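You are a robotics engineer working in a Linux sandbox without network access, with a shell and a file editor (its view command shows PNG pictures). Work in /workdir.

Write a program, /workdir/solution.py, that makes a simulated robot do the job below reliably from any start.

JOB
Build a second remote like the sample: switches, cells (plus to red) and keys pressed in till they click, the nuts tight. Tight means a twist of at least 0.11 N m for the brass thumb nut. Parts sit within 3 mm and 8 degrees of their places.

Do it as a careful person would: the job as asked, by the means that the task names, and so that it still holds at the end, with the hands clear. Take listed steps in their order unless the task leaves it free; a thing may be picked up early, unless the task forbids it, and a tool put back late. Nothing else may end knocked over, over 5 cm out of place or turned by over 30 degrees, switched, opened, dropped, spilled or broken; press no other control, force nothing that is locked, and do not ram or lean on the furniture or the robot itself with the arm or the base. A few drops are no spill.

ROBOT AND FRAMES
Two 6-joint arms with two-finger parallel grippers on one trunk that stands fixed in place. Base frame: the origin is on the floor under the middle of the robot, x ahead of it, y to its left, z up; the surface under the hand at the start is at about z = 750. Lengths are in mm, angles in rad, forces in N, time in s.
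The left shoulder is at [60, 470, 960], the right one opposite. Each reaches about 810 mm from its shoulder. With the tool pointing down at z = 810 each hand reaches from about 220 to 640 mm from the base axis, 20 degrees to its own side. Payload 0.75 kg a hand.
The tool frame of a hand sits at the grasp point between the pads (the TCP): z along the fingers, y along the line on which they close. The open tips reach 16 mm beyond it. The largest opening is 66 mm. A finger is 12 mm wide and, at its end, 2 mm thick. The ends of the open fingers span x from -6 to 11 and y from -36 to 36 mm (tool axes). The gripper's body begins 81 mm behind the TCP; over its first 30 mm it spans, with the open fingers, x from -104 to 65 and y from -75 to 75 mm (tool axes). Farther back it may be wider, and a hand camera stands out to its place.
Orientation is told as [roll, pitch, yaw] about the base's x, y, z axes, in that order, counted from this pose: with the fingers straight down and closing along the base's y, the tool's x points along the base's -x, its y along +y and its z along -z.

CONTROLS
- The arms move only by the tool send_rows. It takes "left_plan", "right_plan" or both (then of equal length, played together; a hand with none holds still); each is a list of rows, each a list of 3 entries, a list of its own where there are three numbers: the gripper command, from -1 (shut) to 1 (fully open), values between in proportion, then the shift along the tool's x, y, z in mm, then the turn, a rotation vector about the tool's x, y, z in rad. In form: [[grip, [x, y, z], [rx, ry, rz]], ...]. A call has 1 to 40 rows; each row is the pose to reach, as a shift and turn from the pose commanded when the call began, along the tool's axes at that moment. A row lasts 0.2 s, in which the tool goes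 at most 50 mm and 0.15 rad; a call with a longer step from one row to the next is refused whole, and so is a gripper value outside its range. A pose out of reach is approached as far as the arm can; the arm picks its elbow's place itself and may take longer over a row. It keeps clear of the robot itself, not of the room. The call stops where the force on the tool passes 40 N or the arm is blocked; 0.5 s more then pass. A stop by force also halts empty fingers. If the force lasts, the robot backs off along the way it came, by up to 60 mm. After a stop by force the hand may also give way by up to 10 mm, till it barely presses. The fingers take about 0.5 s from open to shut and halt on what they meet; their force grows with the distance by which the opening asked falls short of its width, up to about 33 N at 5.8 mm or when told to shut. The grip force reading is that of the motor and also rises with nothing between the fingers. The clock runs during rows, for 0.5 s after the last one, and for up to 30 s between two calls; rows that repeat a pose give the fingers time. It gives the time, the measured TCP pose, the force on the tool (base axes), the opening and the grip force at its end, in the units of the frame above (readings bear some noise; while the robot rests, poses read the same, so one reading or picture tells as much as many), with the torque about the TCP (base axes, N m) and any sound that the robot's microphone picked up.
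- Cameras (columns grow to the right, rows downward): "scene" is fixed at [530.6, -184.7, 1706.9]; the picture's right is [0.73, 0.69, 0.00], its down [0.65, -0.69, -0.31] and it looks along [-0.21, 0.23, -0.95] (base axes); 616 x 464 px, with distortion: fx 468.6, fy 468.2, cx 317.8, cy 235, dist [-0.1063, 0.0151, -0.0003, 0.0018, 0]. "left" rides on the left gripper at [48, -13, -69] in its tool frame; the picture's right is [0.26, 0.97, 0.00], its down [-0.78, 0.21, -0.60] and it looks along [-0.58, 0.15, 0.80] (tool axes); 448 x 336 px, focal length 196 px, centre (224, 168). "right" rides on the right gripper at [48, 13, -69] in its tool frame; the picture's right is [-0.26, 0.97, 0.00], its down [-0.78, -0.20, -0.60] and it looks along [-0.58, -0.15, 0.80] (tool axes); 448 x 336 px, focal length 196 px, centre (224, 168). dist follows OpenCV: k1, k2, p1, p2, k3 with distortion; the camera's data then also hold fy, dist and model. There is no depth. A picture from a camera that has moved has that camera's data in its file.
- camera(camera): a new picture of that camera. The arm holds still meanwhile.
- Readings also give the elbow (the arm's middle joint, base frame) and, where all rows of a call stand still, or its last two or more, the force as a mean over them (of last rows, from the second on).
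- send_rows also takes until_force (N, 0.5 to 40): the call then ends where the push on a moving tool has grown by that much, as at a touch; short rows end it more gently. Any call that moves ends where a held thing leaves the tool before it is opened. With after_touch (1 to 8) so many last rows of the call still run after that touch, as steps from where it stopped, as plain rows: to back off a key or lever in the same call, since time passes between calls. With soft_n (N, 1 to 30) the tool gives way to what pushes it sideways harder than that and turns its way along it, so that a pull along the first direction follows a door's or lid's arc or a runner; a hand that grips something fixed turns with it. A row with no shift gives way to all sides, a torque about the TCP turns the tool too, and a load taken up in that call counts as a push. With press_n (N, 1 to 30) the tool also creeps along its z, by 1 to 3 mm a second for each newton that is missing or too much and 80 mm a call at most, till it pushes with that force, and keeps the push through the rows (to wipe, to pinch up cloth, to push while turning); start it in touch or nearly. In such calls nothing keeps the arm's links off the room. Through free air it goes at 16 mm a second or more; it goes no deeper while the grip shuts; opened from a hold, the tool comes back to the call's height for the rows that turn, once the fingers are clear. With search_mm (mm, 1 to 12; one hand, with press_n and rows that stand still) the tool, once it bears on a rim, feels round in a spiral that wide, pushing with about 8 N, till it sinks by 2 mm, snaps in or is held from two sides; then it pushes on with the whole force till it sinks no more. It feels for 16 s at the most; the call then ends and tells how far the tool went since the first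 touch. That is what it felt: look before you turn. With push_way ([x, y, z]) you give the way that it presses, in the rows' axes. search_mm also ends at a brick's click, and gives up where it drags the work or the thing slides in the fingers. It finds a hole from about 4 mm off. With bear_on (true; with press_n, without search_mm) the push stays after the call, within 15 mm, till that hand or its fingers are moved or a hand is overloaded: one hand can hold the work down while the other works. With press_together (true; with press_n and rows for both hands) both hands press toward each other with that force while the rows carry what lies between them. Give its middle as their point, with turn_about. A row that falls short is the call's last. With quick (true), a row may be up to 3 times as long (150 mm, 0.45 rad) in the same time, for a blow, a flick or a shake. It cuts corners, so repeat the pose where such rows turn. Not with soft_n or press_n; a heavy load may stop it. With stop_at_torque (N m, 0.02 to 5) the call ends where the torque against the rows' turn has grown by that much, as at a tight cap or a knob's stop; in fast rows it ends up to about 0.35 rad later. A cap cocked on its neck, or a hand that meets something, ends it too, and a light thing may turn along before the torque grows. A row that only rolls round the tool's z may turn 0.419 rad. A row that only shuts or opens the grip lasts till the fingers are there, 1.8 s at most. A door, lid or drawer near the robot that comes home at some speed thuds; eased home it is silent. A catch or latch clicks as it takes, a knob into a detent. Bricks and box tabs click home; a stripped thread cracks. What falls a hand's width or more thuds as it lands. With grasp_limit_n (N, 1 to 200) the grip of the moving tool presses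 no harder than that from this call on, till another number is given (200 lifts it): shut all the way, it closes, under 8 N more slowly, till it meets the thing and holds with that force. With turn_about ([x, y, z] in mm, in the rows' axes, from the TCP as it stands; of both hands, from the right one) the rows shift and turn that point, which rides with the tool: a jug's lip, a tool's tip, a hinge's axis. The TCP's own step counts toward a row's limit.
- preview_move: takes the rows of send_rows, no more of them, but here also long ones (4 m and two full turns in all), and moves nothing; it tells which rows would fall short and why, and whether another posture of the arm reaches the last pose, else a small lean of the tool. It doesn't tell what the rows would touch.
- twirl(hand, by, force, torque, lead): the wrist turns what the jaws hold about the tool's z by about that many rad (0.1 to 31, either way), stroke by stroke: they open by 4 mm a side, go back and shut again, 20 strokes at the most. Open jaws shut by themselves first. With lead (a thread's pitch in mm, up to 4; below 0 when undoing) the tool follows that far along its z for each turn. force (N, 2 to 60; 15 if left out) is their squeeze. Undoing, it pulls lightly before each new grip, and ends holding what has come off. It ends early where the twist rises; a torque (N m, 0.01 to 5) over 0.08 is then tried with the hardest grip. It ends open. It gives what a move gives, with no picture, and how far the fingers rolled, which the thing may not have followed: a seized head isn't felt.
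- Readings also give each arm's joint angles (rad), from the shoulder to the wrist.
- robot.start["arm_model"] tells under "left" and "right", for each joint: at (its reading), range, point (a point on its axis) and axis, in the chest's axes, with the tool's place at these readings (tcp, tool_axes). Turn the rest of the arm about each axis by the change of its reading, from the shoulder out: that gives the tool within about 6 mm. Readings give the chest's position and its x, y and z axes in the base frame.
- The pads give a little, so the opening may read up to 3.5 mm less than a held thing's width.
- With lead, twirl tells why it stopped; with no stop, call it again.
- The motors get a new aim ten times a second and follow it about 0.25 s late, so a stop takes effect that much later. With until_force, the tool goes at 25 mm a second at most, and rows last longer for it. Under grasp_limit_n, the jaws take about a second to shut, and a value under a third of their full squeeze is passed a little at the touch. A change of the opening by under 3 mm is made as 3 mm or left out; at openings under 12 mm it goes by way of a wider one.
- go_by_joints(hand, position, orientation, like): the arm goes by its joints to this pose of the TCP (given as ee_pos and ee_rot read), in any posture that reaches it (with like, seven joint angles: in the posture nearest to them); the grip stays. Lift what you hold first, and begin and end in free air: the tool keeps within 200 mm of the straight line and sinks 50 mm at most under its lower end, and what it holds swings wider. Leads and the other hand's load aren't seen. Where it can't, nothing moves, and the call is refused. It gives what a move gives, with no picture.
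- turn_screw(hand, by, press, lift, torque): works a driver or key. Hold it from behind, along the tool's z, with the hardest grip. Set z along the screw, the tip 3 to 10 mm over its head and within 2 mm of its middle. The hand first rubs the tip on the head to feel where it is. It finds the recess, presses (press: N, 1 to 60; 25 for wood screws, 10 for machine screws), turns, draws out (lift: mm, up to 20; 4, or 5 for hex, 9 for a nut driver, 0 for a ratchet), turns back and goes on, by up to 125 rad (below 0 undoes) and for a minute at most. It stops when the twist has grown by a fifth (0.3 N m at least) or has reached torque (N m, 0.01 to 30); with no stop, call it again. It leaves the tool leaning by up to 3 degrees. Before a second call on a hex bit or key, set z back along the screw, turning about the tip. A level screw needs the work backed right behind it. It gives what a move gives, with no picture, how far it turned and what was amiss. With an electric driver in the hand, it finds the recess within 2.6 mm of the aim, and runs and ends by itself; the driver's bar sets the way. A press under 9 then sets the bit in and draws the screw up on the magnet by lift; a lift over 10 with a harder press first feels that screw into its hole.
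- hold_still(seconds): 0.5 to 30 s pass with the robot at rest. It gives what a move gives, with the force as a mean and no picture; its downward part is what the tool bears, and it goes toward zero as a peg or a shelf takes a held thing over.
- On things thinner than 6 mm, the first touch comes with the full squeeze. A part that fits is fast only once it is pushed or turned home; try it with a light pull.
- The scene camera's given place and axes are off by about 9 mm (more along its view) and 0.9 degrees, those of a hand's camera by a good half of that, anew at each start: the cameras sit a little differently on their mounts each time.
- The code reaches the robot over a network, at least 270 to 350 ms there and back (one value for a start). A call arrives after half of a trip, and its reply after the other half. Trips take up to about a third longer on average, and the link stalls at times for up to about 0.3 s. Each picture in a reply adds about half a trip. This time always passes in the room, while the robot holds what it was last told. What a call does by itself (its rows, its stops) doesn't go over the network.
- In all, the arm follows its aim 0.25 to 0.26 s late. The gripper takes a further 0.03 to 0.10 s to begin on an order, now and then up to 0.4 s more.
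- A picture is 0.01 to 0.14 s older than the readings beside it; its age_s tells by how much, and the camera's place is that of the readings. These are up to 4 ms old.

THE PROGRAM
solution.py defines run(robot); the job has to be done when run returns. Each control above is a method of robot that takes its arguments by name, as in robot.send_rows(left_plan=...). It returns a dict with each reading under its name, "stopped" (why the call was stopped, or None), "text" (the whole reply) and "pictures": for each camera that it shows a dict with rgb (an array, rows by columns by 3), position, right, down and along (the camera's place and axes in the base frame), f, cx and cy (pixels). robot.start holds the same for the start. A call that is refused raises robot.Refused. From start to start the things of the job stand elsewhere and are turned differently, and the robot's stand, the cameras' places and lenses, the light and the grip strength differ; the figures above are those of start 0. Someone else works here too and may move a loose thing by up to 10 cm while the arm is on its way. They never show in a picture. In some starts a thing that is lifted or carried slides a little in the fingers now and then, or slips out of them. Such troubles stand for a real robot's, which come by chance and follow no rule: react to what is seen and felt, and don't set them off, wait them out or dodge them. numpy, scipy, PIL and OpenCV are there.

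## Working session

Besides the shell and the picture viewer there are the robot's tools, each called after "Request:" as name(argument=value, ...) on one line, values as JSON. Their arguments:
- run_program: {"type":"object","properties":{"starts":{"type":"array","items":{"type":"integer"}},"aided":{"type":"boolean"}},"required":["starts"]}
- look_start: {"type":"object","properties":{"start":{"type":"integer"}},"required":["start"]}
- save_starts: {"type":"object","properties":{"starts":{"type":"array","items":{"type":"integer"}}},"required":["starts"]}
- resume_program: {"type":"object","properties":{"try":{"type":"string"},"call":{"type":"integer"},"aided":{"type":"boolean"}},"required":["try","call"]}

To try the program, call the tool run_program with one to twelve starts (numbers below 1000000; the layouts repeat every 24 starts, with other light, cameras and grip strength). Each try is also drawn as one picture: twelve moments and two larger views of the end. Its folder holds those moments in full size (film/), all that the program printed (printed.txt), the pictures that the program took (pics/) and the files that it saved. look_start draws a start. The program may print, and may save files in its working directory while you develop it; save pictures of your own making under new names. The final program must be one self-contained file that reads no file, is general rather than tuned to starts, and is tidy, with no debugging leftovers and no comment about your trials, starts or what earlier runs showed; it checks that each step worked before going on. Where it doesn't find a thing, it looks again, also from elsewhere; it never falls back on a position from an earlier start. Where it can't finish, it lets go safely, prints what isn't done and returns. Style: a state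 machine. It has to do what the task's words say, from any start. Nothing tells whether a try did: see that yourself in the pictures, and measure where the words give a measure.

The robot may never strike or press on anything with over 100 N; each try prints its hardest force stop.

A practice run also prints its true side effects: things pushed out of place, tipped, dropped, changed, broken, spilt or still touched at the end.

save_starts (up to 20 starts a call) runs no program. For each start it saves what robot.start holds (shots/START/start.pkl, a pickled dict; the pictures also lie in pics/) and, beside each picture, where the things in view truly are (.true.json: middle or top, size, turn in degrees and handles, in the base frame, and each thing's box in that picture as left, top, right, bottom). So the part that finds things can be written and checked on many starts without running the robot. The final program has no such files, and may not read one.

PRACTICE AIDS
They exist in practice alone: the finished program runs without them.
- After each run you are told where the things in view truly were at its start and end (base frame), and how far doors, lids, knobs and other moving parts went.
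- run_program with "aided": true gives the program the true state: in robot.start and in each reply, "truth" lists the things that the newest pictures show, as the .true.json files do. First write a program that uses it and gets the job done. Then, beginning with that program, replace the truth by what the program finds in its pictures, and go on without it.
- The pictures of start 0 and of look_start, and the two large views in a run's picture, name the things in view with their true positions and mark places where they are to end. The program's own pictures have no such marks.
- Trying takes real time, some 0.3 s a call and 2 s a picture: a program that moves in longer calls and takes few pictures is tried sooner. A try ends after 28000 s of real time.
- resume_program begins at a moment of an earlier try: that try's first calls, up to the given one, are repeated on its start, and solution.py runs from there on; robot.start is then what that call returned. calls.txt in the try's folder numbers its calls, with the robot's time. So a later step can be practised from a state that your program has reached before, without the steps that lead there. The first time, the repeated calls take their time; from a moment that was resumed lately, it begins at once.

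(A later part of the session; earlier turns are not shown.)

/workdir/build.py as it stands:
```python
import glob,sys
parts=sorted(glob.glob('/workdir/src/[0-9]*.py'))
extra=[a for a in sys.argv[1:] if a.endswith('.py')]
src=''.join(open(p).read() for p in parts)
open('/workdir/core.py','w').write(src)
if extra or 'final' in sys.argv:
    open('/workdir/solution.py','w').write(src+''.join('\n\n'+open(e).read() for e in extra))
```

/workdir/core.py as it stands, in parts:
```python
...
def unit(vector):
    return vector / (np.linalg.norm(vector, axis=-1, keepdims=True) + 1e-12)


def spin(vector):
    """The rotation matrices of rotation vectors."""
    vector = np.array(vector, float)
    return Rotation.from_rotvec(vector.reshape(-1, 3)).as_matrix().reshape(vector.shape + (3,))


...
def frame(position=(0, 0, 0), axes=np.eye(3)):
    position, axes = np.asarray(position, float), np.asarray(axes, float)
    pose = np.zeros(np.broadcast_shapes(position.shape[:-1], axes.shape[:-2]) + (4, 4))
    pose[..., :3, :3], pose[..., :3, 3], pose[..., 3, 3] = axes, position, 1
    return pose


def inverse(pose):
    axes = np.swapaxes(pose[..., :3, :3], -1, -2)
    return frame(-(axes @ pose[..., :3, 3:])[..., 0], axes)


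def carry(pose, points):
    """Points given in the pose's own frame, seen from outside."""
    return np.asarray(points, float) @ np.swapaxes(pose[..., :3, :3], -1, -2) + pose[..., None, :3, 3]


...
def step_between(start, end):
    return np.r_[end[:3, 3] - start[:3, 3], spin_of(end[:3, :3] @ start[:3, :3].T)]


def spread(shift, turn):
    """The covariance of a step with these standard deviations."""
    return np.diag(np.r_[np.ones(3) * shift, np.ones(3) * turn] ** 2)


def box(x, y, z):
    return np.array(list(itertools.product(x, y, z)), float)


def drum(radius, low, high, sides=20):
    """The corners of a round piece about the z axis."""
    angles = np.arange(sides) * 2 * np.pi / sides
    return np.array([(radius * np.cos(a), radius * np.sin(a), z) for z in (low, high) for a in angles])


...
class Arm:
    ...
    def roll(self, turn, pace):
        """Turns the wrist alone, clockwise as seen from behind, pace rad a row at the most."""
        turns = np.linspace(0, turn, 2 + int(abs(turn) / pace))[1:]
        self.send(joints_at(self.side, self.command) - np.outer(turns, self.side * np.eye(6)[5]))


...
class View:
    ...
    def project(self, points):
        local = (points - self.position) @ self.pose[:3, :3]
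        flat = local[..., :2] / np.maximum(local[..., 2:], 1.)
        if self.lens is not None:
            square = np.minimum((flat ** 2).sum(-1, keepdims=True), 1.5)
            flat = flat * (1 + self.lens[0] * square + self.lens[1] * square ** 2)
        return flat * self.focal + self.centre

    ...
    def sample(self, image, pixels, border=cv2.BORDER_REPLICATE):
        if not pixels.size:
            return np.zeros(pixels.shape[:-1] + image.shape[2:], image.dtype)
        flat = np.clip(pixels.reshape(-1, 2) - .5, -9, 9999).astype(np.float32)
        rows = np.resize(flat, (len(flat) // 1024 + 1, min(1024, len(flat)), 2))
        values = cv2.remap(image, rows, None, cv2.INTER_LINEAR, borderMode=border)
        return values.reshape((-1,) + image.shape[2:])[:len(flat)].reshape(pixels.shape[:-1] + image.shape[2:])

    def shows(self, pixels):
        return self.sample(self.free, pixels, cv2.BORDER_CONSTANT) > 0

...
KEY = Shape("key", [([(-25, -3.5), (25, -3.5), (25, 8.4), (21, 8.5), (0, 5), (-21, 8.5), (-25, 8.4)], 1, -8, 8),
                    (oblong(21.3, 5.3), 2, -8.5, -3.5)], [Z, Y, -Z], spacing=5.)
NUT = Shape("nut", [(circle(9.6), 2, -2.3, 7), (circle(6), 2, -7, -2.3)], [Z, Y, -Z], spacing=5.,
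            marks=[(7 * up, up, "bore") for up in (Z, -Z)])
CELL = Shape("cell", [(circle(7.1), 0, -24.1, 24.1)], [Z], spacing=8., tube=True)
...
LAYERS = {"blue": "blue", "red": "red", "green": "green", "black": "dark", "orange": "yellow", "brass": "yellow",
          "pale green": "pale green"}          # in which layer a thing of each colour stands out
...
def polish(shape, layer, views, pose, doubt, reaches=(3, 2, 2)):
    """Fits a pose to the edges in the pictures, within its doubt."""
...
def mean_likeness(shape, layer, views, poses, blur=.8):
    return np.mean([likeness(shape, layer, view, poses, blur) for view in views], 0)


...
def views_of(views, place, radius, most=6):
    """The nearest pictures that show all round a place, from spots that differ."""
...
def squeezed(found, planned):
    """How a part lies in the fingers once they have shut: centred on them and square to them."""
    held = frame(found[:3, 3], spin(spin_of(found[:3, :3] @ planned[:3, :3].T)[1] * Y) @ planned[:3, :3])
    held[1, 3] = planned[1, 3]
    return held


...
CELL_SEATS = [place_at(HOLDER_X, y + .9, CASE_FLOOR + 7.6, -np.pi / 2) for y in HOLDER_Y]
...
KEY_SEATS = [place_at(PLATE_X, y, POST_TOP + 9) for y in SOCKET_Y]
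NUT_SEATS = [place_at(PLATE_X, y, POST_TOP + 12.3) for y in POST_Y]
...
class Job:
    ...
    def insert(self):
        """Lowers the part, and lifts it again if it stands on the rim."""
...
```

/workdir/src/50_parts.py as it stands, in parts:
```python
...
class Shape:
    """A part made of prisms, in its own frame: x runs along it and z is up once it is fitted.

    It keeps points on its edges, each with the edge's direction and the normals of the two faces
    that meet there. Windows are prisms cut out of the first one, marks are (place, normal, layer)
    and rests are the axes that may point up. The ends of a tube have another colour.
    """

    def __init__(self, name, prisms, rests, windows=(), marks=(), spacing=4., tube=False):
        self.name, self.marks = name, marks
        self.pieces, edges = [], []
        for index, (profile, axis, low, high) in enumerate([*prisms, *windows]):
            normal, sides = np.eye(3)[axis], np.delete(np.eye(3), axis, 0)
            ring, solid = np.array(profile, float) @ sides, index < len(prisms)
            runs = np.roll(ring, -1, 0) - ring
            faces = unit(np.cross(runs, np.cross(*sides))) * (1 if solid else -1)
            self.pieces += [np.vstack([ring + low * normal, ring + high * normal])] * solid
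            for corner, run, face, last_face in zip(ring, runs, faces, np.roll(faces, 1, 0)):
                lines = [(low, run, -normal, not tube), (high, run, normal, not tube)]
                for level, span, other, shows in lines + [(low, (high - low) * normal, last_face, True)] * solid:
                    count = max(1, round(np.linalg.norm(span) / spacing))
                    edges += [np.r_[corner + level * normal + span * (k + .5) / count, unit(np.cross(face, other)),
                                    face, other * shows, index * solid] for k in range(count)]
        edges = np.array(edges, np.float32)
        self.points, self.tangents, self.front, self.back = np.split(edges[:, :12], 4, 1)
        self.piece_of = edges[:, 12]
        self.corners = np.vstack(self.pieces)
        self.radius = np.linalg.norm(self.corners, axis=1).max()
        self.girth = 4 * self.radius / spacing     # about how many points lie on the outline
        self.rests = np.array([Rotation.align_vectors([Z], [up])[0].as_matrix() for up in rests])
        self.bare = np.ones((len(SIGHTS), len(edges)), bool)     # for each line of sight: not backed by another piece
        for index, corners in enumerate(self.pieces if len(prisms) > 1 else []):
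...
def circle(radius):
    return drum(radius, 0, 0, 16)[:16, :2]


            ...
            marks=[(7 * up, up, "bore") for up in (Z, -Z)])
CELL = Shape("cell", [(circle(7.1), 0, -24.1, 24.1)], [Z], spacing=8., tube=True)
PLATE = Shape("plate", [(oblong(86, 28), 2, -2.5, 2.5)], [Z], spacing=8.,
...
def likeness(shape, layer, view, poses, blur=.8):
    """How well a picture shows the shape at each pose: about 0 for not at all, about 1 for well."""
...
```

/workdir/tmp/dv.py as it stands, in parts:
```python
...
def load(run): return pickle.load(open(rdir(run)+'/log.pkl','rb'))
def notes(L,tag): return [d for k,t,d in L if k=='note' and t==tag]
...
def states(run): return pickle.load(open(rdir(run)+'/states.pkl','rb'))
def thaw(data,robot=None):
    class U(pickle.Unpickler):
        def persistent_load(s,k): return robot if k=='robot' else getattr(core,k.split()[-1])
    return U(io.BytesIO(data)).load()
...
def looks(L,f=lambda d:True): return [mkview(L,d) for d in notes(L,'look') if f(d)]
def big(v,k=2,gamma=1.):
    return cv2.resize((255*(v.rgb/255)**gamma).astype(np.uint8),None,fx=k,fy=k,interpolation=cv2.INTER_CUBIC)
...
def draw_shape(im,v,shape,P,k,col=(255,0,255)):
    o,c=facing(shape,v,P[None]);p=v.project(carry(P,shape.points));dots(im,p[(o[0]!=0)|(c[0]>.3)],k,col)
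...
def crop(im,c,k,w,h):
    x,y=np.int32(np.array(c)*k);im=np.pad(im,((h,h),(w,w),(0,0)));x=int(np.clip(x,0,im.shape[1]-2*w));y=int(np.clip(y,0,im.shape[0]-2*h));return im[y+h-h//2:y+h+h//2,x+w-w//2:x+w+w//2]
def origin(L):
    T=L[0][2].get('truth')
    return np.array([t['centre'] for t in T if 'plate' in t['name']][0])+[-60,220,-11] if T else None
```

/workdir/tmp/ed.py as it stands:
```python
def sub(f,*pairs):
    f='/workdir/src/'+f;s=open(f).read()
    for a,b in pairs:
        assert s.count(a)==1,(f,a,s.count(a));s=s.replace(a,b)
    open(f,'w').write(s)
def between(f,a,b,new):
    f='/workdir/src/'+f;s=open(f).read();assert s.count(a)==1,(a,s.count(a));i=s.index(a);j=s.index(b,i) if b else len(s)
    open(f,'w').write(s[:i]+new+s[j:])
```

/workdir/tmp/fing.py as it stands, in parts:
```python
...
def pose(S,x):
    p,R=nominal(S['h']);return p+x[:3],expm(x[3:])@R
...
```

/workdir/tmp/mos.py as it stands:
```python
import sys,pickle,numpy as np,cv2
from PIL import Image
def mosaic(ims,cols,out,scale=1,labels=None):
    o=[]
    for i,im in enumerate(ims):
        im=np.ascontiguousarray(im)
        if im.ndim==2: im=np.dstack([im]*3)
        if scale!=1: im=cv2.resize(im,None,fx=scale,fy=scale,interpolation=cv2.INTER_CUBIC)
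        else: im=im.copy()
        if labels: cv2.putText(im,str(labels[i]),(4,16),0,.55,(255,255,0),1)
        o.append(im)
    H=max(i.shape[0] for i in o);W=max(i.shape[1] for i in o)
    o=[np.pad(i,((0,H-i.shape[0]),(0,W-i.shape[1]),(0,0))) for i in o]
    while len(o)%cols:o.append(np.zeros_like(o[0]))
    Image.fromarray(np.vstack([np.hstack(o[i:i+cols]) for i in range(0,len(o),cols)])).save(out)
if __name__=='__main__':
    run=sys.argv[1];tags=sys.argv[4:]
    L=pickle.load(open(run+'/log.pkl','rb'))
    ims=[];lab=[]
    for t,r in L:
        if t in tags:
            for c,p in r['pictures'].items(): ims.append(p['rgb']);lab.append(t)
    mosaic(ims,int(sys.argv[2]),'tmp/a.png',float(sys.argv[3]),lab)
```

View /workdir/tmp/a.png

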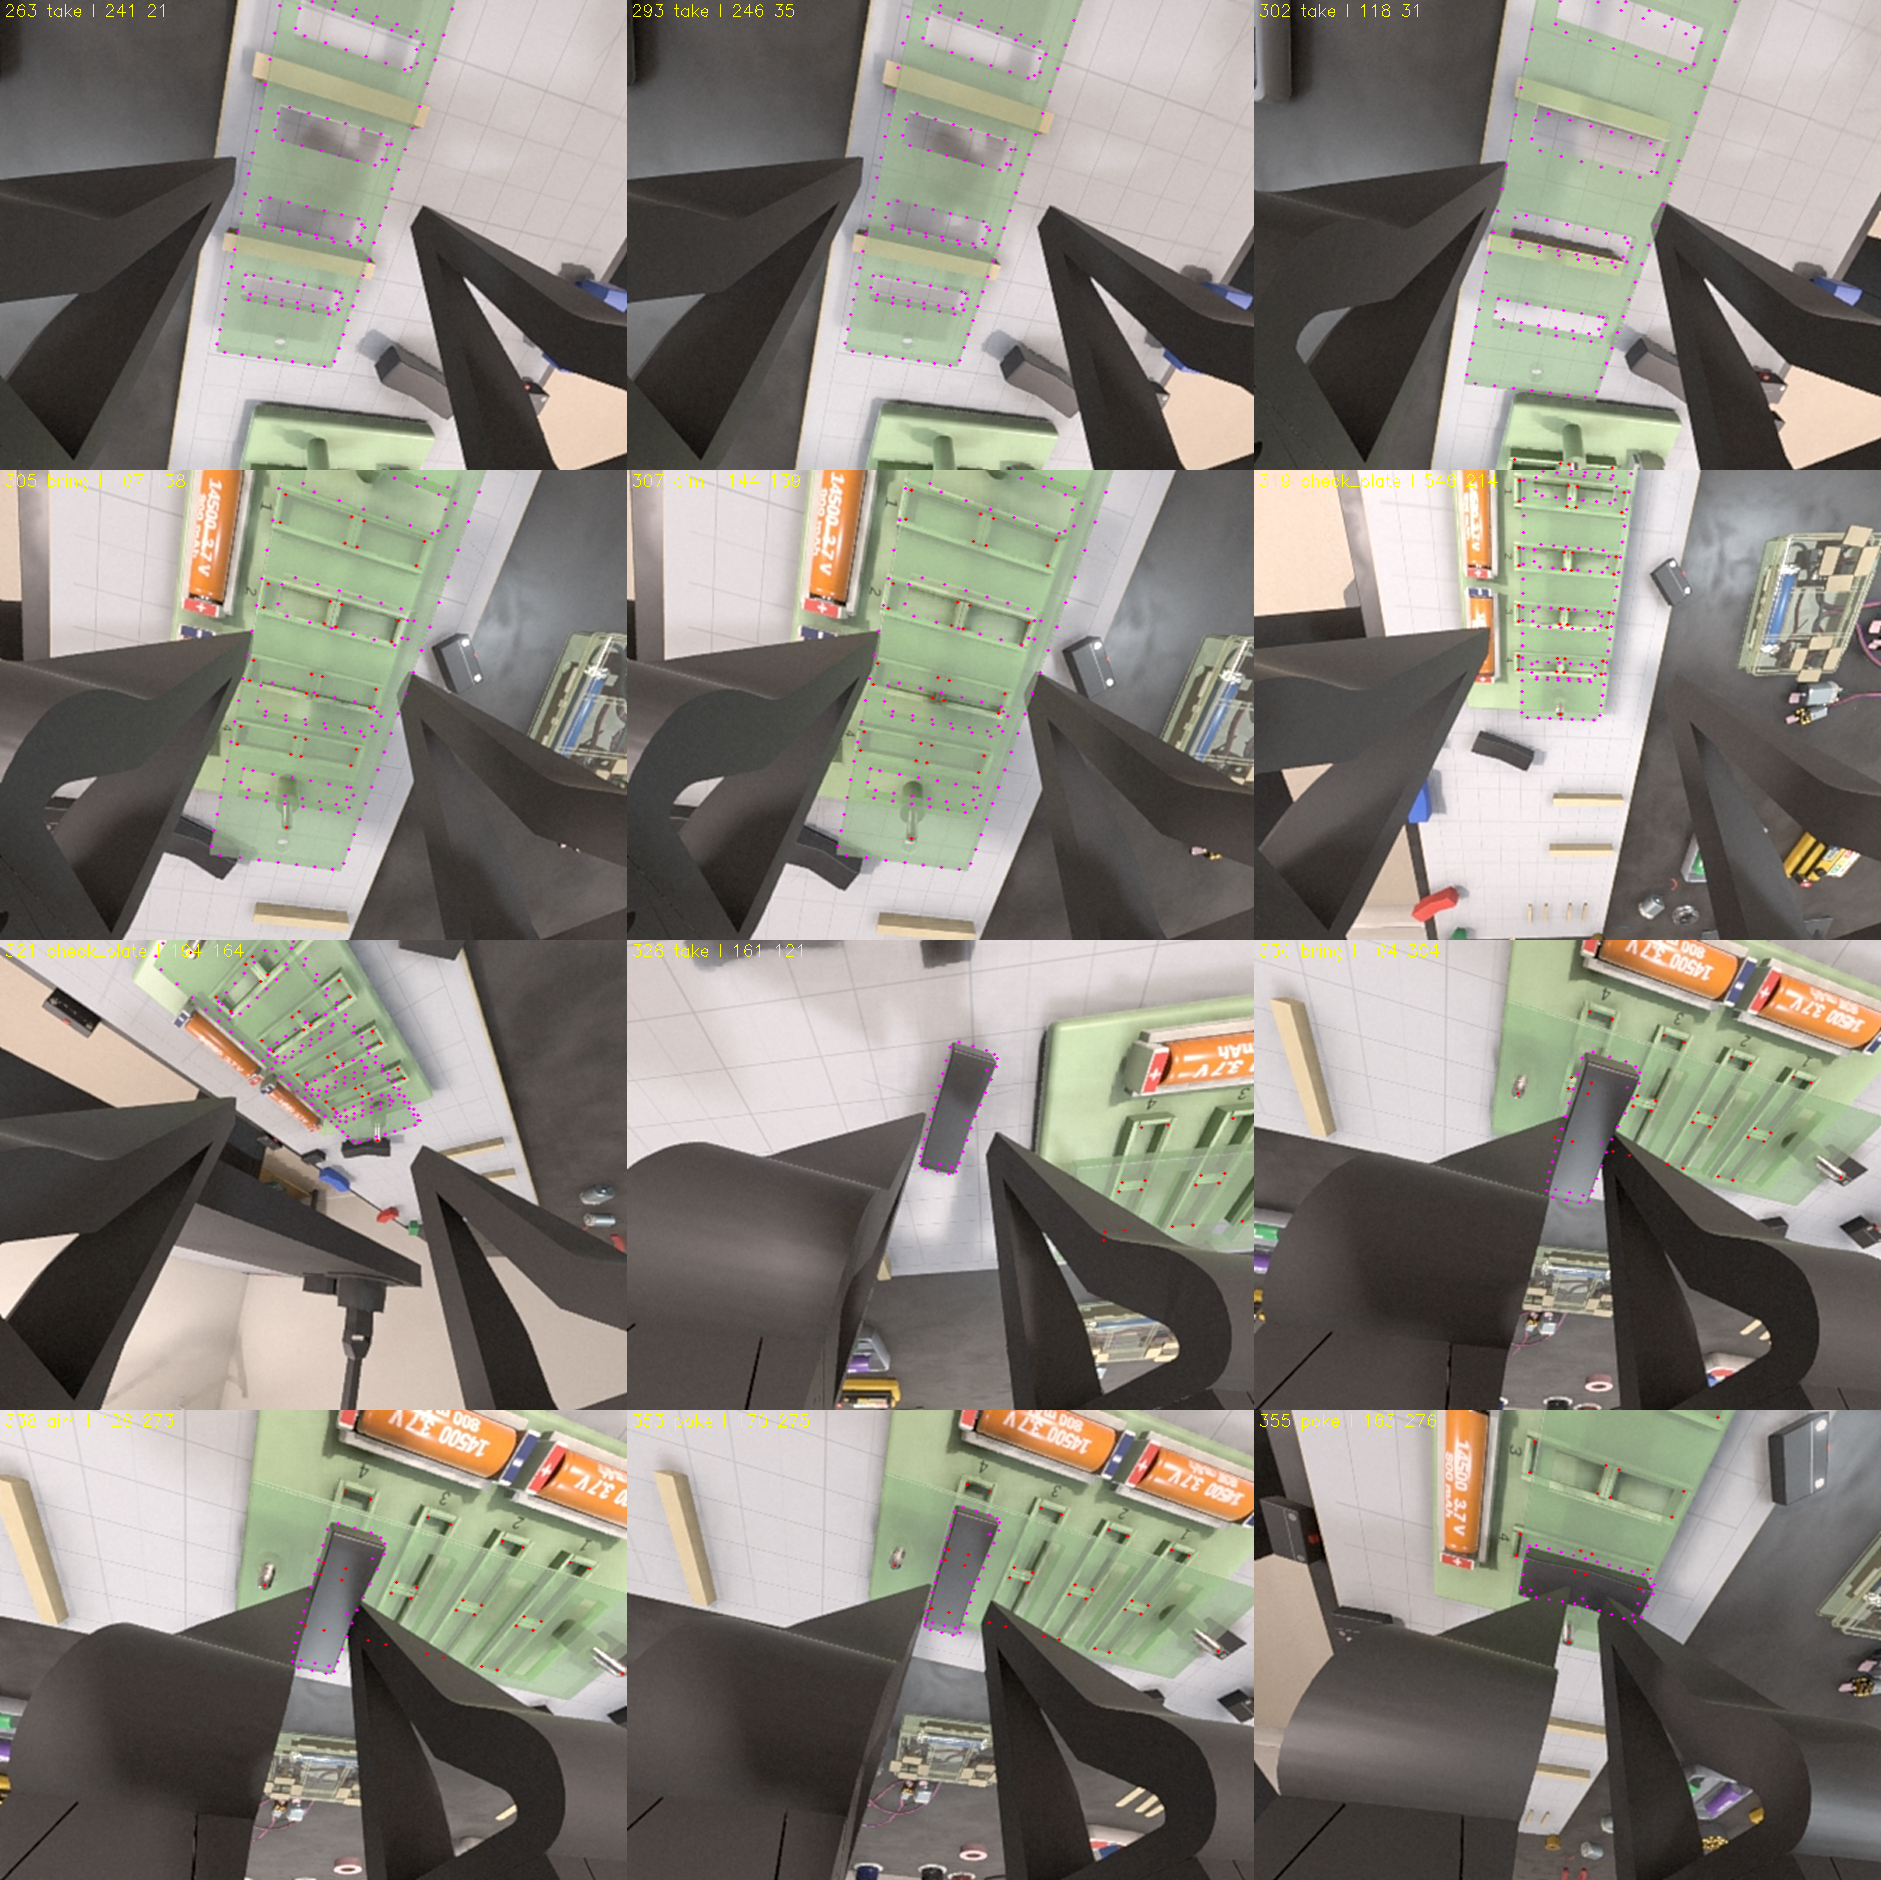

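```bash
cd /workdir; cat > tmp/h3.py <<'EOF'
from dv import *
ims=[]
for run in sorted(glob.glob('runs/021*')):
    L=load(run[5:]);S=states(run[5:]);j=thaw([s for s in S if s[1]=='choose'][0][2])
    V=looks(L,lambda d:d['tag'] in('survey','set_up') and d['n']<101)
    o=[]
    for seat,col in zip(KEY_SEATS,j.bench.order):
        P=j.bench.sample.pose@seat;near=views_of(V,P[:3,3],15,8)
        Q=polish(KEY,LAYERS[col],near,P,spread(2,.03),(4,3,2,2));o.append(step_between(P,Q)[:3].round(1))
    for seat in NUT_SEATS:
        P=j.bench.sample.pose@seat;near=views_of(V,P[:3,3],15,8)
        Q=polish(NUT,'yellow',near,P,spread(2,.003),(4,3,2,2));o.append(step_between(P,Q)[:3].round(1))
    for seat in CELL_SEATS:
        P=j.bench.sample.pose@seat;near=views_of(V,P[:3,3],15,8)
        Q=polish(CELL,'yellow',near,P,spread(2,.003),(4,3,2,2));o.append(step_between(P,Q)[:3].round(1))
    print(run[5:],*o)
    c=carry(j.bench.sample.pose,[[10,0,30]])[0]
    for v in sorted([v for v in V if v.shows(v.project(c+drum(50,0,0,8))).all()],key=lambda v:np.linalg.norm(v.position-c))[:2]:
        ims.append(crop(big(v,2.2,.8),v.project(c),2.2,480,480))
mosaic(ims[:8],4,'tmp/a.png')
EOF
python3 tmp/h3.py
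```

```text
021_start0 [0.1 0.  0. ] [0.4 0.  0.6] [-0.2  0.4 -0. ] [0.3 0.5 0.3] [-0.   0.   1.1] [0.1 0.6 0.5] [0.1 0.2 0.8] [0.  0.8 0.9]
021_start10 [ 0.3 -0.6  0.2] [ 0.7 -0.4  0.6] [ 0.1 -0.1  0.1] [ 0.6  0.  -0.2] [ 0.2 -0.4  1.1] [0.1 0.3 0.8] [0.3 0.  0.2] [0.1 0.4 0.4]
021_start13 [-0.  -0.3  0.3] [0.3 0.1 0. ] [ 0.2 -0.   0.1] [-0.1 -0.2  0.2] [ 0.1 -0.2  1.7] [-0.1  0.1  0.8] [ 0.1 -0.  -0.1] [ 0.1  0.2 -0.1]
021_start2 [ 0.1 -0.5  0.6] [0.3 0.  0.2] [ 0.1 -0.   0.2] [0.2 0.1 0.1] [ 0.4 -0.1  0.4] [0.2 0.3 0.8] [0.1 0.  0.7] [-0.   0.5  0.3]
021_start5 [-0.1 -0.   0.3] [-0.  -0.4  0.9] [-0.  -0.2  1. ] [ 0.2  0.4 -0.5] [-0.1  0.4  0.6] [0.1 0.4 0.6] [ 0.1 -0.2  0.6] [-0.   0.2  0.5]
021_start8 [ 0.2 -0.3  0.2] [ 0.8 -1.   1.2] [-0.2 -0.3  0.3] [ 0.7 -0.1 -0.4] [0.1 0.  0.9] [ 0.3 -0.   1. ] [ 0.2 -0.6  1.3] [ 0.3 -0.   1.1]
```

View /workdir/tmp/a.png

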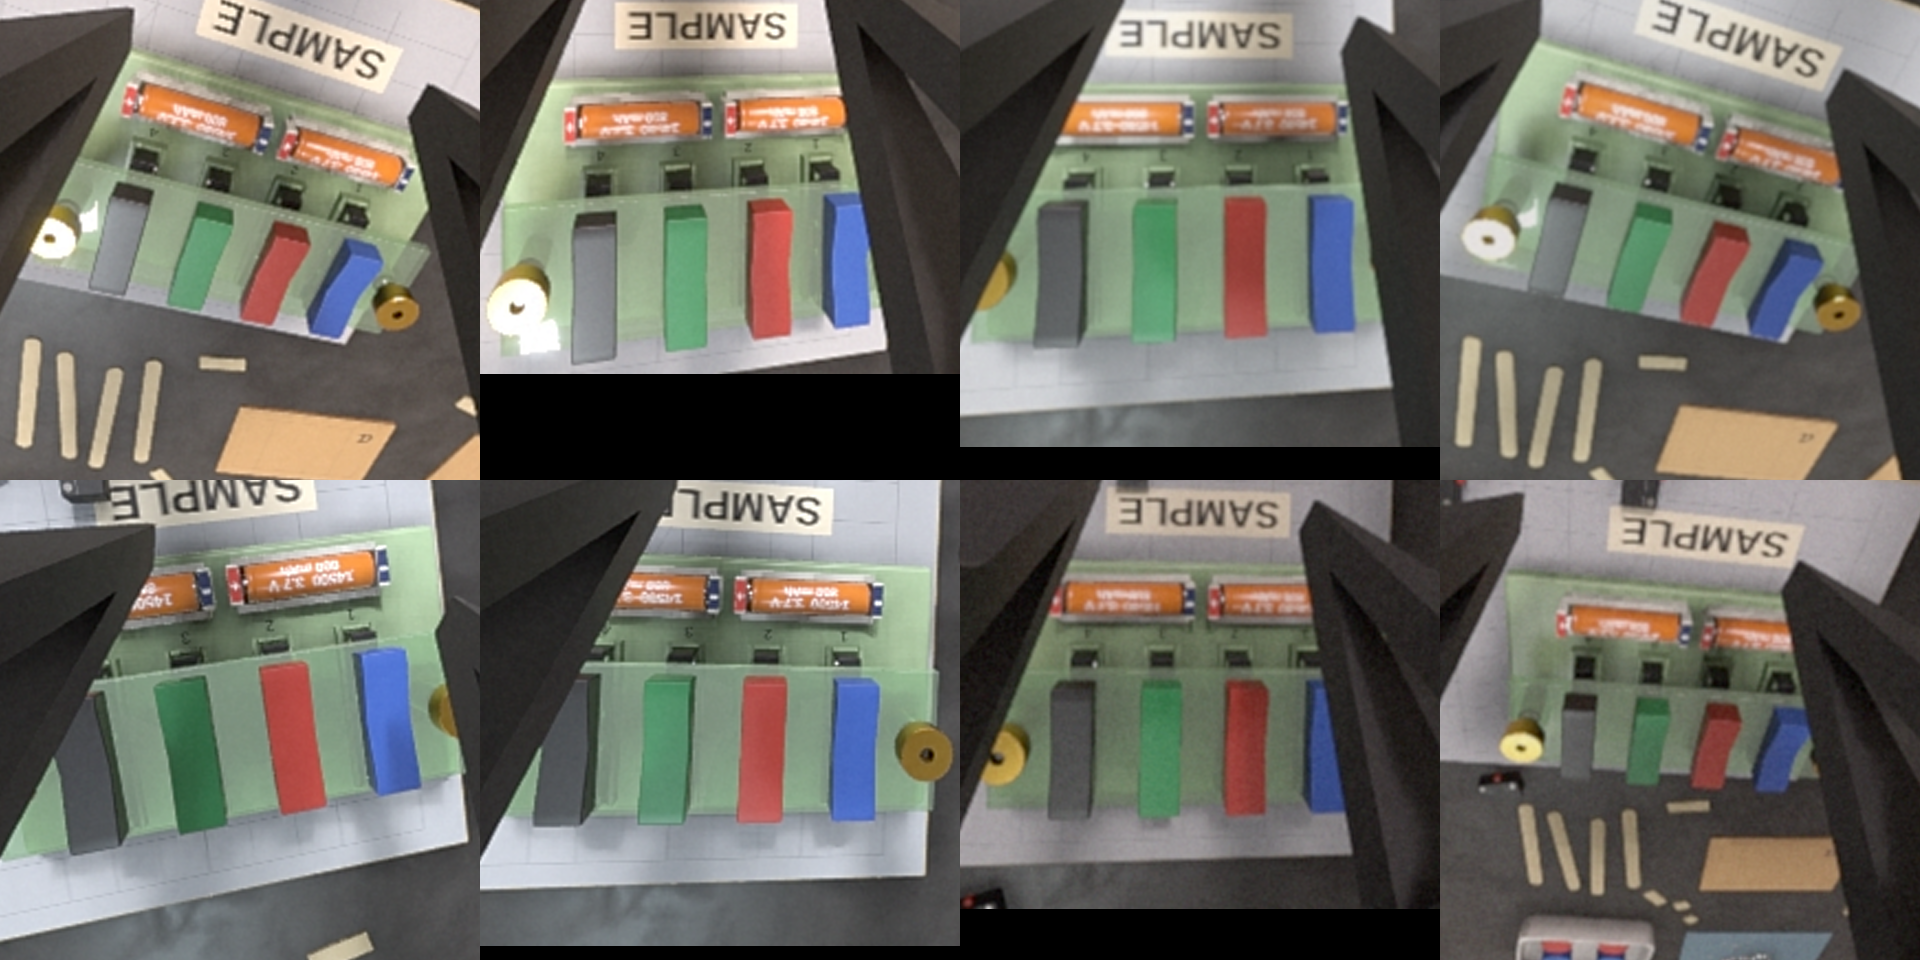

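```bash
cd /workdir/tmp; cat > e.py <<'EOF'
from ed import *
sub('50_parts.py',
('''    that meet there. Windows are prisms cut out of the first one, marks are (place, normal, layer)
    and rests are the axes that may point up. The ends of a tube have another colour.
    """

    def __init__(self, name, prisms, rests, windows=(), marks=(), spacing=4., tube=False):''',
'''    that meet there. Windows are prisms cut out of the first one, and a core is one of another colour
    that shows at its ends. Marks are (place, normal, layer) and rests are the axes that may point up.
    """

    def __init__(self, name, prisms, rests, windows=(), cores=(), marks=(), spacing=4.):'''),
('enumerate([*prisms, *windows])','enumerate([*prisms, *windows, *cores])'),
('''            for corner, run, face, last_face in zip(ring, runs, faces, np.roll(faces, 1, 0)):
                lines = [(low, run, -normal, not tube), (high, run, normal, not tube)]
                for level, span, other, shows in lines + [(low, (high - low) * normal, last_face, True)] * solid:
                    count = max(1, round(np.linalg.norm(span) / spacing))
                    edges += [np.r_[corner + level * normal + span * (k + .5) / count, unit(np.cross(face, other)),
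                                    face, other * shows, index * solid] for k in range(count)]
''','''            has_walls = index < len(prisms) + len(windows)
            for corner, run, face, last_face in zip(ring, runs, faces, np.roll(faces, 1, 0)):
                lines = [(low, run, -normal), (high, run, normal)] + [(low, (high - low) * normal, last_face)] * solid
                for level, span, other in lines:
                    count = max(1, round(np.linalg.norm(span) / spacing))
                    edges += [np.r_[corner + level * normal + span * (k + .5) / count, unit(np.cross(face, other)),
                                    face * has_walls, other, index * solid] for k in range(count)]
'''),
('CELL = Shape("cell", [(circle(7.1), 0, -24.1, 24.1)], [Z], spacing=8., tube=True)','CELL = Shape("cell", [(circle(7.1), 0, -24.1, 24.1)], [Z], cores=[(circle(5.6), 0, -24.1, 24.1)], spacing=8.)'))
EOF
python3 e.py; cd ..; python3 build.py; cat > tmp/h4.py <<'EOF'
from dv import *
ims=[];lab=[]
def fit(v,held):
    tool=v.tool;tb=np.kron(np.eye(2),tool[:3,:3])
    steps=np.insert(box(np.arange(-6,6.1,1),np.arange(-4,4.1,2),np.arange(-.6,.61,.06)),[1,2,3],0,1)
    poses=tool@frame(held[:3,3]+steps[:,:3],spin(steps[:,3:])@held[:3,:3])
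    sc=likeness(CELL,'yellow',v,poses,1.2)-np.abs(steps)@[.003,0,.01,0,.02,0]
    return polish(CELL,'yellow',[v],poses[sc.argmax()],tb@spread([1.5,.3,.7],[.01,.1,.02])@tb.T,(3,2,2))
for run,a,b in(('021_start5',119,179),('021_start0',138,245),('021_start2',97,160)):
    L=load(run);S=states(run)
    for v in looks(L,lambda d:a<=d['n']<=b and d['tag'] in('bring','aim')):
        h0=thaw([s for s in S if s[0]<v.d['n'] and s[1]=='bring'][-1][2]).held
        P=fit(v,h0);print(run,v.d['n'],step_between(h0,inverse(v.tool)@P),'old',step_between(h0,v.d['held']),likeness(CELL,'yellow',v,P[None]))
        im=big(v,3,.75);draw_shape(im,v,CELL,P,3,(0,0,255));ims.append(crop(im,v.project(P[:3,3]),3,240,380));lab.append(str(v.d['n']))
mosaic(ims,8,'tmp/a.png',labels=lab)
EOF
python3 tmp/h4.py
```

```text
021_start5 121 [-0.73 -0.12  0.33 -0.    0.01 -0.  ] old [0. 0. 0. 0. 0. 0.] [0.69]
021_start5 123 [-0.54 -0.07  0.21 -0.    0.01 -0.  ] old [-0.09 -0.12  0.07 -0.    0.   -0.  ] [0.66]
021_start5 130 [-0.3  -0.07 -0.    0.    0.03 -0.01] old [-0.07 -0.17  0.06 -0.    0.   -0.  ] [0.71]
021_start5 137 [-1.14 -0.06  0.25  0.    0.14 -0.  ] old [-0.12 -0.2   0.09 -0.    0.   -0.  ] [0.7]
021_start5 144 [-1.94  0.04  1.99 -0.    0.13  0.  ] old [-0.2  -0.18 -0.03 -0.    0.12 -0.  ] [0.76]
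021_start5 155 [-1.67  0.    0.16  0.    0.29 -0.  ] old [-0.21 -0.19  0.   -0.    0.12 -0.  ] [0.77]
021_start5 162 [-1.87  0.04  0.02 -0.    0.34 -0.  ] old [-1.83 -0.1   1.81 -0.    0.23 -0.  ] [0.86]
021_start5 171 [-1.9   0.05  0.14 -0.    0.37  0.  ] old [-2.58 -0.07  2.42 -0.    0.26 -0.  ] [0.83]
021_start0 140 [ 0.98  0.07  1.98 -0.   -0.09  0.01] old [0. 0. 0. 0. 0. 0.] [0.66]
021_start0 142 [ 1.13  0.07  2.06  0.   -0.07  0.01] old [ 1.66  0.01  1.82 -0.   -0.02  0.  ] [0.66]
021_start0 152 [ 2.97  0.   -0.06  0.   -0.09 -0.  ] old [ 1.75  0.02  1.81 -0.   -0.02  0.  ] [0.62]
021_start0 158 [ 2.7   0.02 -0.06 -0.   -0.09  0.  ] old [ 1.94  0.02  1.76 -0.   -0.2   0.01] [0.62]
021_start0 165 [ 2.6   0.05 -0.09 -0.   -0.09  0.  ] old [ 1.88  0.02  1.74 -0.   -0.2   0.01] [0.64]
021_start0 218 [ 0.83  0.04  2.11 -0.   -0.07  0.01] old [0. 0. 0. 0. 0. 0.] [0.66]
021_start0 220 [ 0.91 -0.08  2.11 -0.   -0.06  0.  ] old [ 1.89 -0.02  0.49 -0.    0.    0.  ] [0.64]
021_start0 226 [ 1.03  0.04  1.94 -0.   -0.07  0.01] old [ 1.97 -0.02  0.5  -0.    0.    0.  ] [0.66]
021_start0 233 [ 1.97 -0.03  0.03  0.   -0.16  0.  ] old [ 2.09 -0.06  0.5  -0.    0.    0.  ] [0.61]
021_start0 242 [ 2.05 -0.02  0.01  0.   -0.18  0.  ] old [ 1.85 -0.09  0.52 -0.   -0.18  0.  ] [0.62]
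021_start2 99 [-2.43  0.03  0.15  0.    0.01 -0.  ] old [0. 0. 0. 0. 0. 0.] [0.62]
021_start2 101 [-3.16 -0.09  1.89 -0.   -0.04 -0.01] old [-2.03  0.03  0.12  0.   -0.   -0.  ] [0.54]
021_start2 151 [-2.98  0.03  0.04  0.   -0.    0.  ] old [0. 0. 0. 0. 0. 0.] [0.58]
021_start2 153 [-2.94 -0.04  0.1  -0.   -0.01  0.  ] old [-2.19  0.04 -0.6   0.   -0.    0.  ] [0.65]
021_start2 159 [-3.   -0.02  0.16 -0.    0.    0.  ] old [-2.13  0.01 -0.59  0.   -0.    0.  ] [0.64]
```

View /workdir/tmp/a.png

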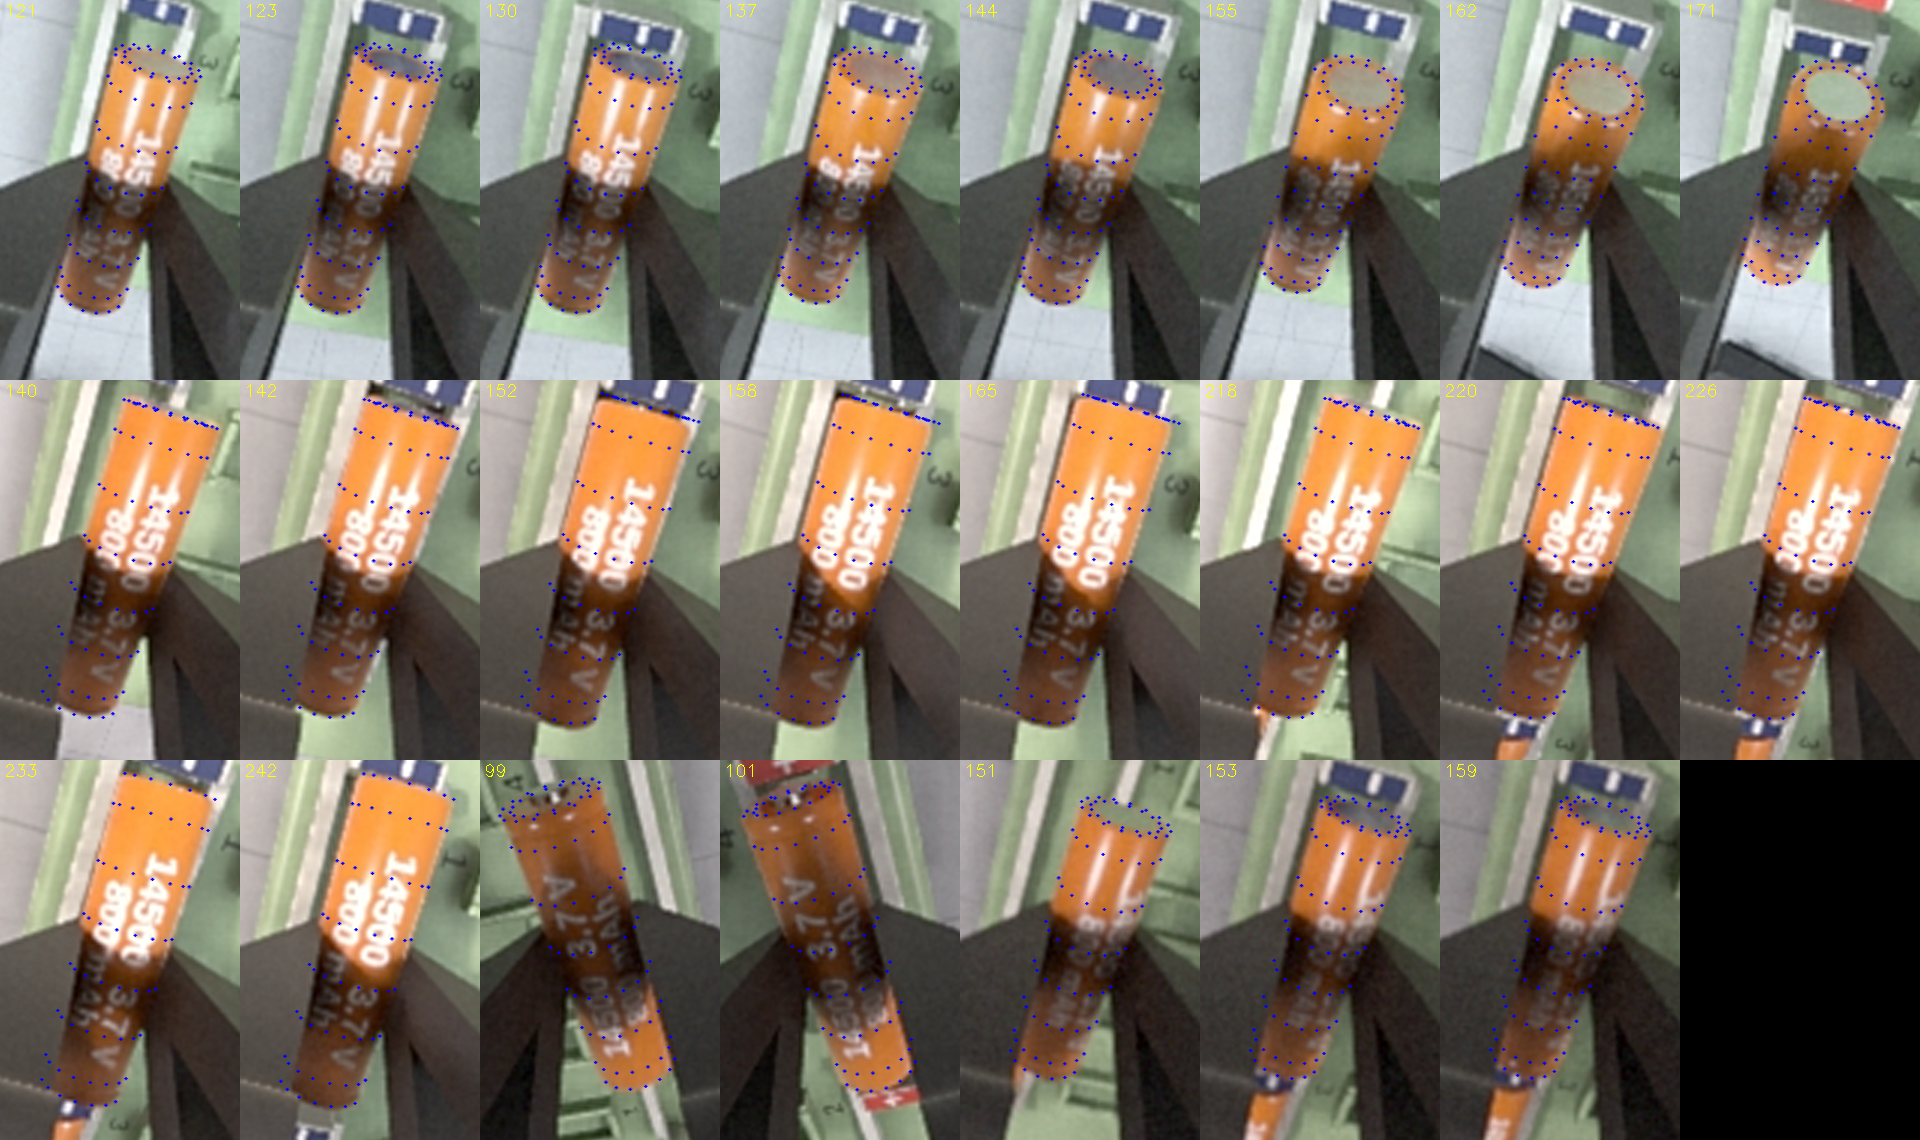

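```bash
cd /workdir; cat > tmp/h5.py <<'EOF'
from dv import *
for run in sorted(glob.glob('runs/021*')):
    run=run[5:];L=load(run);S=states(run);LK=notes(L,'look')
    for i,(n,st,data) in enumerate(S[:-1]):
        if st=='take' and S[i+1][1] in('bring','put_down'):
            j=thaw(data);k=thaw(S[i+1][2])
            if j.part.shape is not CELL or n>300: continue
            n0=S[i-1][0];V=looks(L,lambda d:n0<d['n']<=S[i+1][0])
            Q=polish(CELL,'yellow',V,k.origin,spread(2,.05),(4,3,2,2))
            v=looks(L,lambda d:S[i+1][0]<d['n']<=S[i+1][0]+3)[0];tb=np.kron(np.eye(2),v.tool[:3,:3])
            H=inverse(v.tool)@polish(CELL,'yellow',[v],v.tool@k.held,tb@spread([2,.3,.5],[.01,.02,.02])@tb.T,(6,4,3,2))
            print(run[9:],n,j.plan.hand.name[0],S[i+1][1][:3],'insp',j.part.place,'take',k.origin[:3,3],'new',Q[:3,3],'held',k.held[:3,3],'lean',round(np.arcsin(abs(k.held[2,0])),2),'seen',step_between(k.held,H)[:3])
EOF
python3 tmp/h5.py
```

```text
0 107 r put insp [  16.23 -362.79    6.99] take [  16.45 -362.72    7.01] new [  16.73 -364.12    6.16] held [ 4.79 -0.   14.33] lean 0.0 seen [1.75 0.05 0.11]
0 127 l bri insp [ -28.13 -188.98    7.04] take [ -28.82 -188.61    6.84] new [ -29.36 -188.44    6.14] held [ 4.22 -0.   12.82] lean 0.09 seen [0.84 0.02 0.02]
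0 186 r put insp [  64.06 -365.28    7.08] take [  64.36 -365.16    6.87] new [  64.47 -364.66    6.67] held [ 4.66 -0.   14.65] lean 0.0 seen [0.2  0.05 0.13]
0 207 l bri insp [ -28.27 -188.72    7.09] take [ -28.95 -188.44    6.87] new [ -29.55 -188.18    6.29] held [ 4.97 -0.   12.62] lean 0.09 seen [0.64 0.01 0.03]
10 91 r put insp [  16.95 -365.21    7.06] take [  17.   -364.87    6.77] new [  16.73 -364.45    6.65] held [ 4.8  -0.   14.44] lean 0.0 seen [-1.16 -0.01 -0.04]
10 109 r put insp [ -27.57 -201.09    7.1 ] take [ -27.51 -200.96    7.05] new [ -26.15 -199.88    6.21] held [ 3.22 -0.   12.1 ] lean 0.35 seen [-1.7   0.1   0.07]
10 130 l bri insp [-78.14 -40.26   6.99] take [-78.16 -40.11   6.86] new [-77.88 -39.44   6.8 ] held [ 4.86 -0.   14.07] lean 0.0 seen [0.36 0.   0.08]
10 167 l bri insp [-30.59 -30.63  21.77] take [-30.52 -31.22  21.85] new [-30.55 -31.73  21.72] held [ 4.56 -0.   12.6 ] lean 0.09 seen [-0.8   0.01 -0.05]
10 244 l bri insp [-80.85 -36.39   5.06] take [-80.68 -35.76   5.05] new [-80.63 -35.85   5.67] held [ 5.16 -0.   13.33] lean 0.0 seen [-1.77 -0.    0.09]
10 289 l bri insp [-78.71 -37.73   6.98] take [-78.73 -37.89   6.78] new [-79.11 -39.39   5.75] held [ 4.85 -0.   13.26] lean 0.0 seen [-0.75 -0.08  0.  ]
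13 88 r put insp [  17.22 -364.78    7.05] take [  17.07 -364.48    6.69] new [  16.67 -364.12    6.65] held [ 3.32 -0.   13.79] lean 0.0 seen [-1.66 -0.03  0.04]
13 107 l bri insp [ -68.78 -122.92    7.06] take [ -68.9  -122.85    6.89] new [ -68.82 -121.89    6.51] held [ 5.07 -0.   13.98] lean 0.0 seen [ 0.41 -0.1   0.07]
13 176 l bri insp [-29.49 -34.84  20.76] take [-29.54 -34.49  21.04] new [-29.73 -34.54  21.78] held [ 5.  -0.  11.9] lean 0.0 seen [-0.17  0.09 -0.05]
2 90 r bri insp [  16.29 -364.63    7.03] take [  16.38 -364.6     6.78] new [  16.47 -364.2     6.6 ] held [ 4.89 -0.   14.32] lean 0.0 seen [-0.4   0.01  0.01]
2 122 r put insp [  64.14 -364.85    7.06] take [  64.15 -364.3     6.78] new [  64.28 -364.35    6.63] held [ 4.97 -0.   13.48] lean 0.0 seen [-0.09  0.   -0.11]
2 140 l bri insp [-75.28   2.68   7.07] take [-75.47   2.6    6.97] new [-75.18   1.72   5.99] held [ 5.27 -0.   13.51] lean 0.0 seen [-0.28  0.03 -0.01]
2 294 l bri insp [-76.84  -0.63   7.03] take [-76.95  -0.28   6.64] new [-77.11  -0.65   5.25] held [ 5.56 -0.   13.26] lean 0.0 seen [-0.34 -0.02  0.  ]
5 90 r put insp [  17.13 -364.77    7.08] take [  17.34 -364.61    6.84] new [  17.12 -364.2     6.59] held [ 5.66 -0.   14.31] lean 0.0 seen [-0.74  0.04 -0.02]
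5 109 l bri insp [-79.54 -80.25   6.96] take [-79.65 -80.17   6.84] new [-79.45 -78.87   6.16] held [ 4.86 -0.   13.12] lean 0.0 seen [-0.72 -0.12  0.14]
5 193 l bri insp [-79.71 -78.76   7.  ] take [-79.83 -78.79   6.76] new [-79.73 -79.55   6.06] held [ 5.2  -0.   13.62] lean 0.0 seen [ 0.32 -0.04  0.02]
5 288 l bri insp [-79.99 -82.27   7.03] take [-79.93 -82.11   6.68] new [-79.9  -80.93   6.11] held [ 4.54 -0.   13.  ] lean 0.0 seen [-0.84 -0.13  0.16]
8 89 r put insp [  16.91 -364.8     7.06] take [  16.89 -364.58    6.74] new [  16.64 -364.15    6.67] held [ 4.72 -0.   13.38] lean 0.0 seen [0.5  0.05 0.12]
8 141 r put insp [  64.74 -364.84    7.04] take [  64.71 -364.66    6.58] new [  64.45 -364.22    6.55] held [ 4.27 -0.   13.75] lean 0.0 seen [0.5  0.03 0.18]
8 161 l bri insp [ -80.72 -200.83    7.04] take [ -81.   -200.48    6.68] new [ -81.22 -200.5     6.77] held [ 5.76 -0.   14.35] lean 0.26 seen [ 2.04 -0.05  0.18]
8 256 l bri insp [-25.71  29.53  22.64] take [-25.83  29.27  22.6 ] new [-25.66  28.6   22.43] held [ 5.09 -0.   12.81] lean 0.0 seen [ 0.81 -0.08 -0.09]
```

```bash
cd /workdir; cat > tmp/h6.py <<'EOF'
from dv import *
D=[]
for run in sorted(glob.glob('runs/021*')):
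    run=run[5:];L=load(run);S=states(run)
    for i,(n,st,data) in enumerate(S[:-1]):
        if st=='take' and S[i+1][1] in('bring','put_down'):
            j=thaw(data);k=thaw(S[i+1][2])
            if j.part.shape is not CELL or n>300 or k.origin[2,3]>9: continue
            n0=S[i-1][0];V=looks(L,lambda d:n0<d['n']<=S[i+1][0])
            v=looks(L,lambda d:S[i+1][0]<d['n']<=S[i+1][0]+3)[0]
            D.append((V,k.origin,v,inverse(k.origin@inverse(k.held))))
for r,h,c in[(7.1,24.1,5.6),(6.8,24.1,5.6),(6.8,23.7,5.6),(6.8,23.7,5.2),(6.8,23.7,6),(6.8,23.4,5.6),(6.6,23.7,5.6),(7,23.7,5.6),(6.8,23.7,0)]:
    C=Shape("cell", [(circle(r), 0, -h, h)], [Z], cores=[(circle(c), 0, -h, h)]*(c>0), spacing=8.);o=[]
    for V,P,v,it in D:
        Q=polish(C,'yellow',V,P,spread(2,.05),(4,3,2,2));held=it@Q;held[1,3]=0;tb=np.kron(np.eye(2),v.tool[:3,:3])
        held=squeezed(held,it@P)
        H=inverse(v.tool)@polish(C,'yellow',[v],v.tool@held,tb@spread([2,.3,.5],[.01,.02,.02])@tb.T,(6,4,3,2))
        o.append([Q[2,3],mean_likeness(C,'yellow',V,Q[None])[0],step_between(held,H)[0],likeness(C,'yellow',v,(v.tool@H)[None])[0],Q[1,3] if Q[1,3]<-350 else np.nan])
    print(r,h,c,np.nanmean(o,0).round(3),np.nanstd(o,0).round(2))
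EOF
python3 tmp/h6.py
```

```text
7.1 24.1 5.6 [   6.31    0.86   -0.52    0.58 -364.28] [0.4  0.07 1.4  0.12 0.17]
6.8 24.1 5.6 [   6.47    0.87   -0.41    0.6  -364.23] [0.37 0.07 1.44 0.12 0.07]
6.8 23.7 5.6 [   6.59    0.86   -0.5     0.61 -364.25] [0.4  0.07 1.41 0.1  0.16]
6.8 23.7 5.2 [   6.55    0.92   -0.34    0.61 -364.19] [0.41 0.09 1.44 0.12 0.09]
6.8 23.7 6 [   6.71    0.82   -0.41    0.6  -364.44] [0.35 0.07 1.43 0.1  0.31]
6.8 23.4 5.6 [   6.7     0.84   -0.3     0.59 -364.31] [0.4  0.07 1.32 0.09 0.29]
6.6 23.7 5.6 [   6.86    0.84   -0.43    0.61 -364.27] [0.41 0.07 1.42 0.1  0.25]
7 23.7 5.6 [   6.41    0.88   -0.45    0.59 -364.25] [0.38 0.08 1.35 0.12 0.13]
6.8 23.7 0 [   6.65    0.99   -0.37    0.65 -364.08] [0.35 0.08 1.33 0.1  0.17]
```

```bash
cd /workdir; sed -i '/^for r,h,c/,$d' tmp/h6.py; cat >> tmp/h6.py <<'EOF'
r,h=6.8,23.7
C=Shape("cell", [(circle(r), 0, -h, h)], [Z], spacing=8.);o=[];ims=[];lab=[]
for V,P,v,it in D:
    Q=polish(C,'yellow',V,P,spread(2,.05),(4,3,2,2));held=it@Q;held[1,3]=0;tb=np.kron(np.eye(2),v.tool[:3,:3])
    held=squeezed(held,it@P)
    H=inverse(v.tool)@polish(C,'yellow',[v],v.tool@held,tb@spread([2,.3,.5],[.01,.02,.02])@tb.T,(6,4,3,2))
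    im=big(v,3.5,.6);draw_shape(im,v,C,v.tool@held,3.5,(0,0,255));ims.append(crop(im,v.project((v.tool@held)[:3,3]),3.5,240,450));lab.append(f"{v.d['n']} {v.d['hand'][0]} {step_between(held,H)[0]:.1f}")
mosaic(ims,8,'tmp/a.png',labels=lab)
EOF
python3 tmp/h6.py
```

```text
(no output)
```

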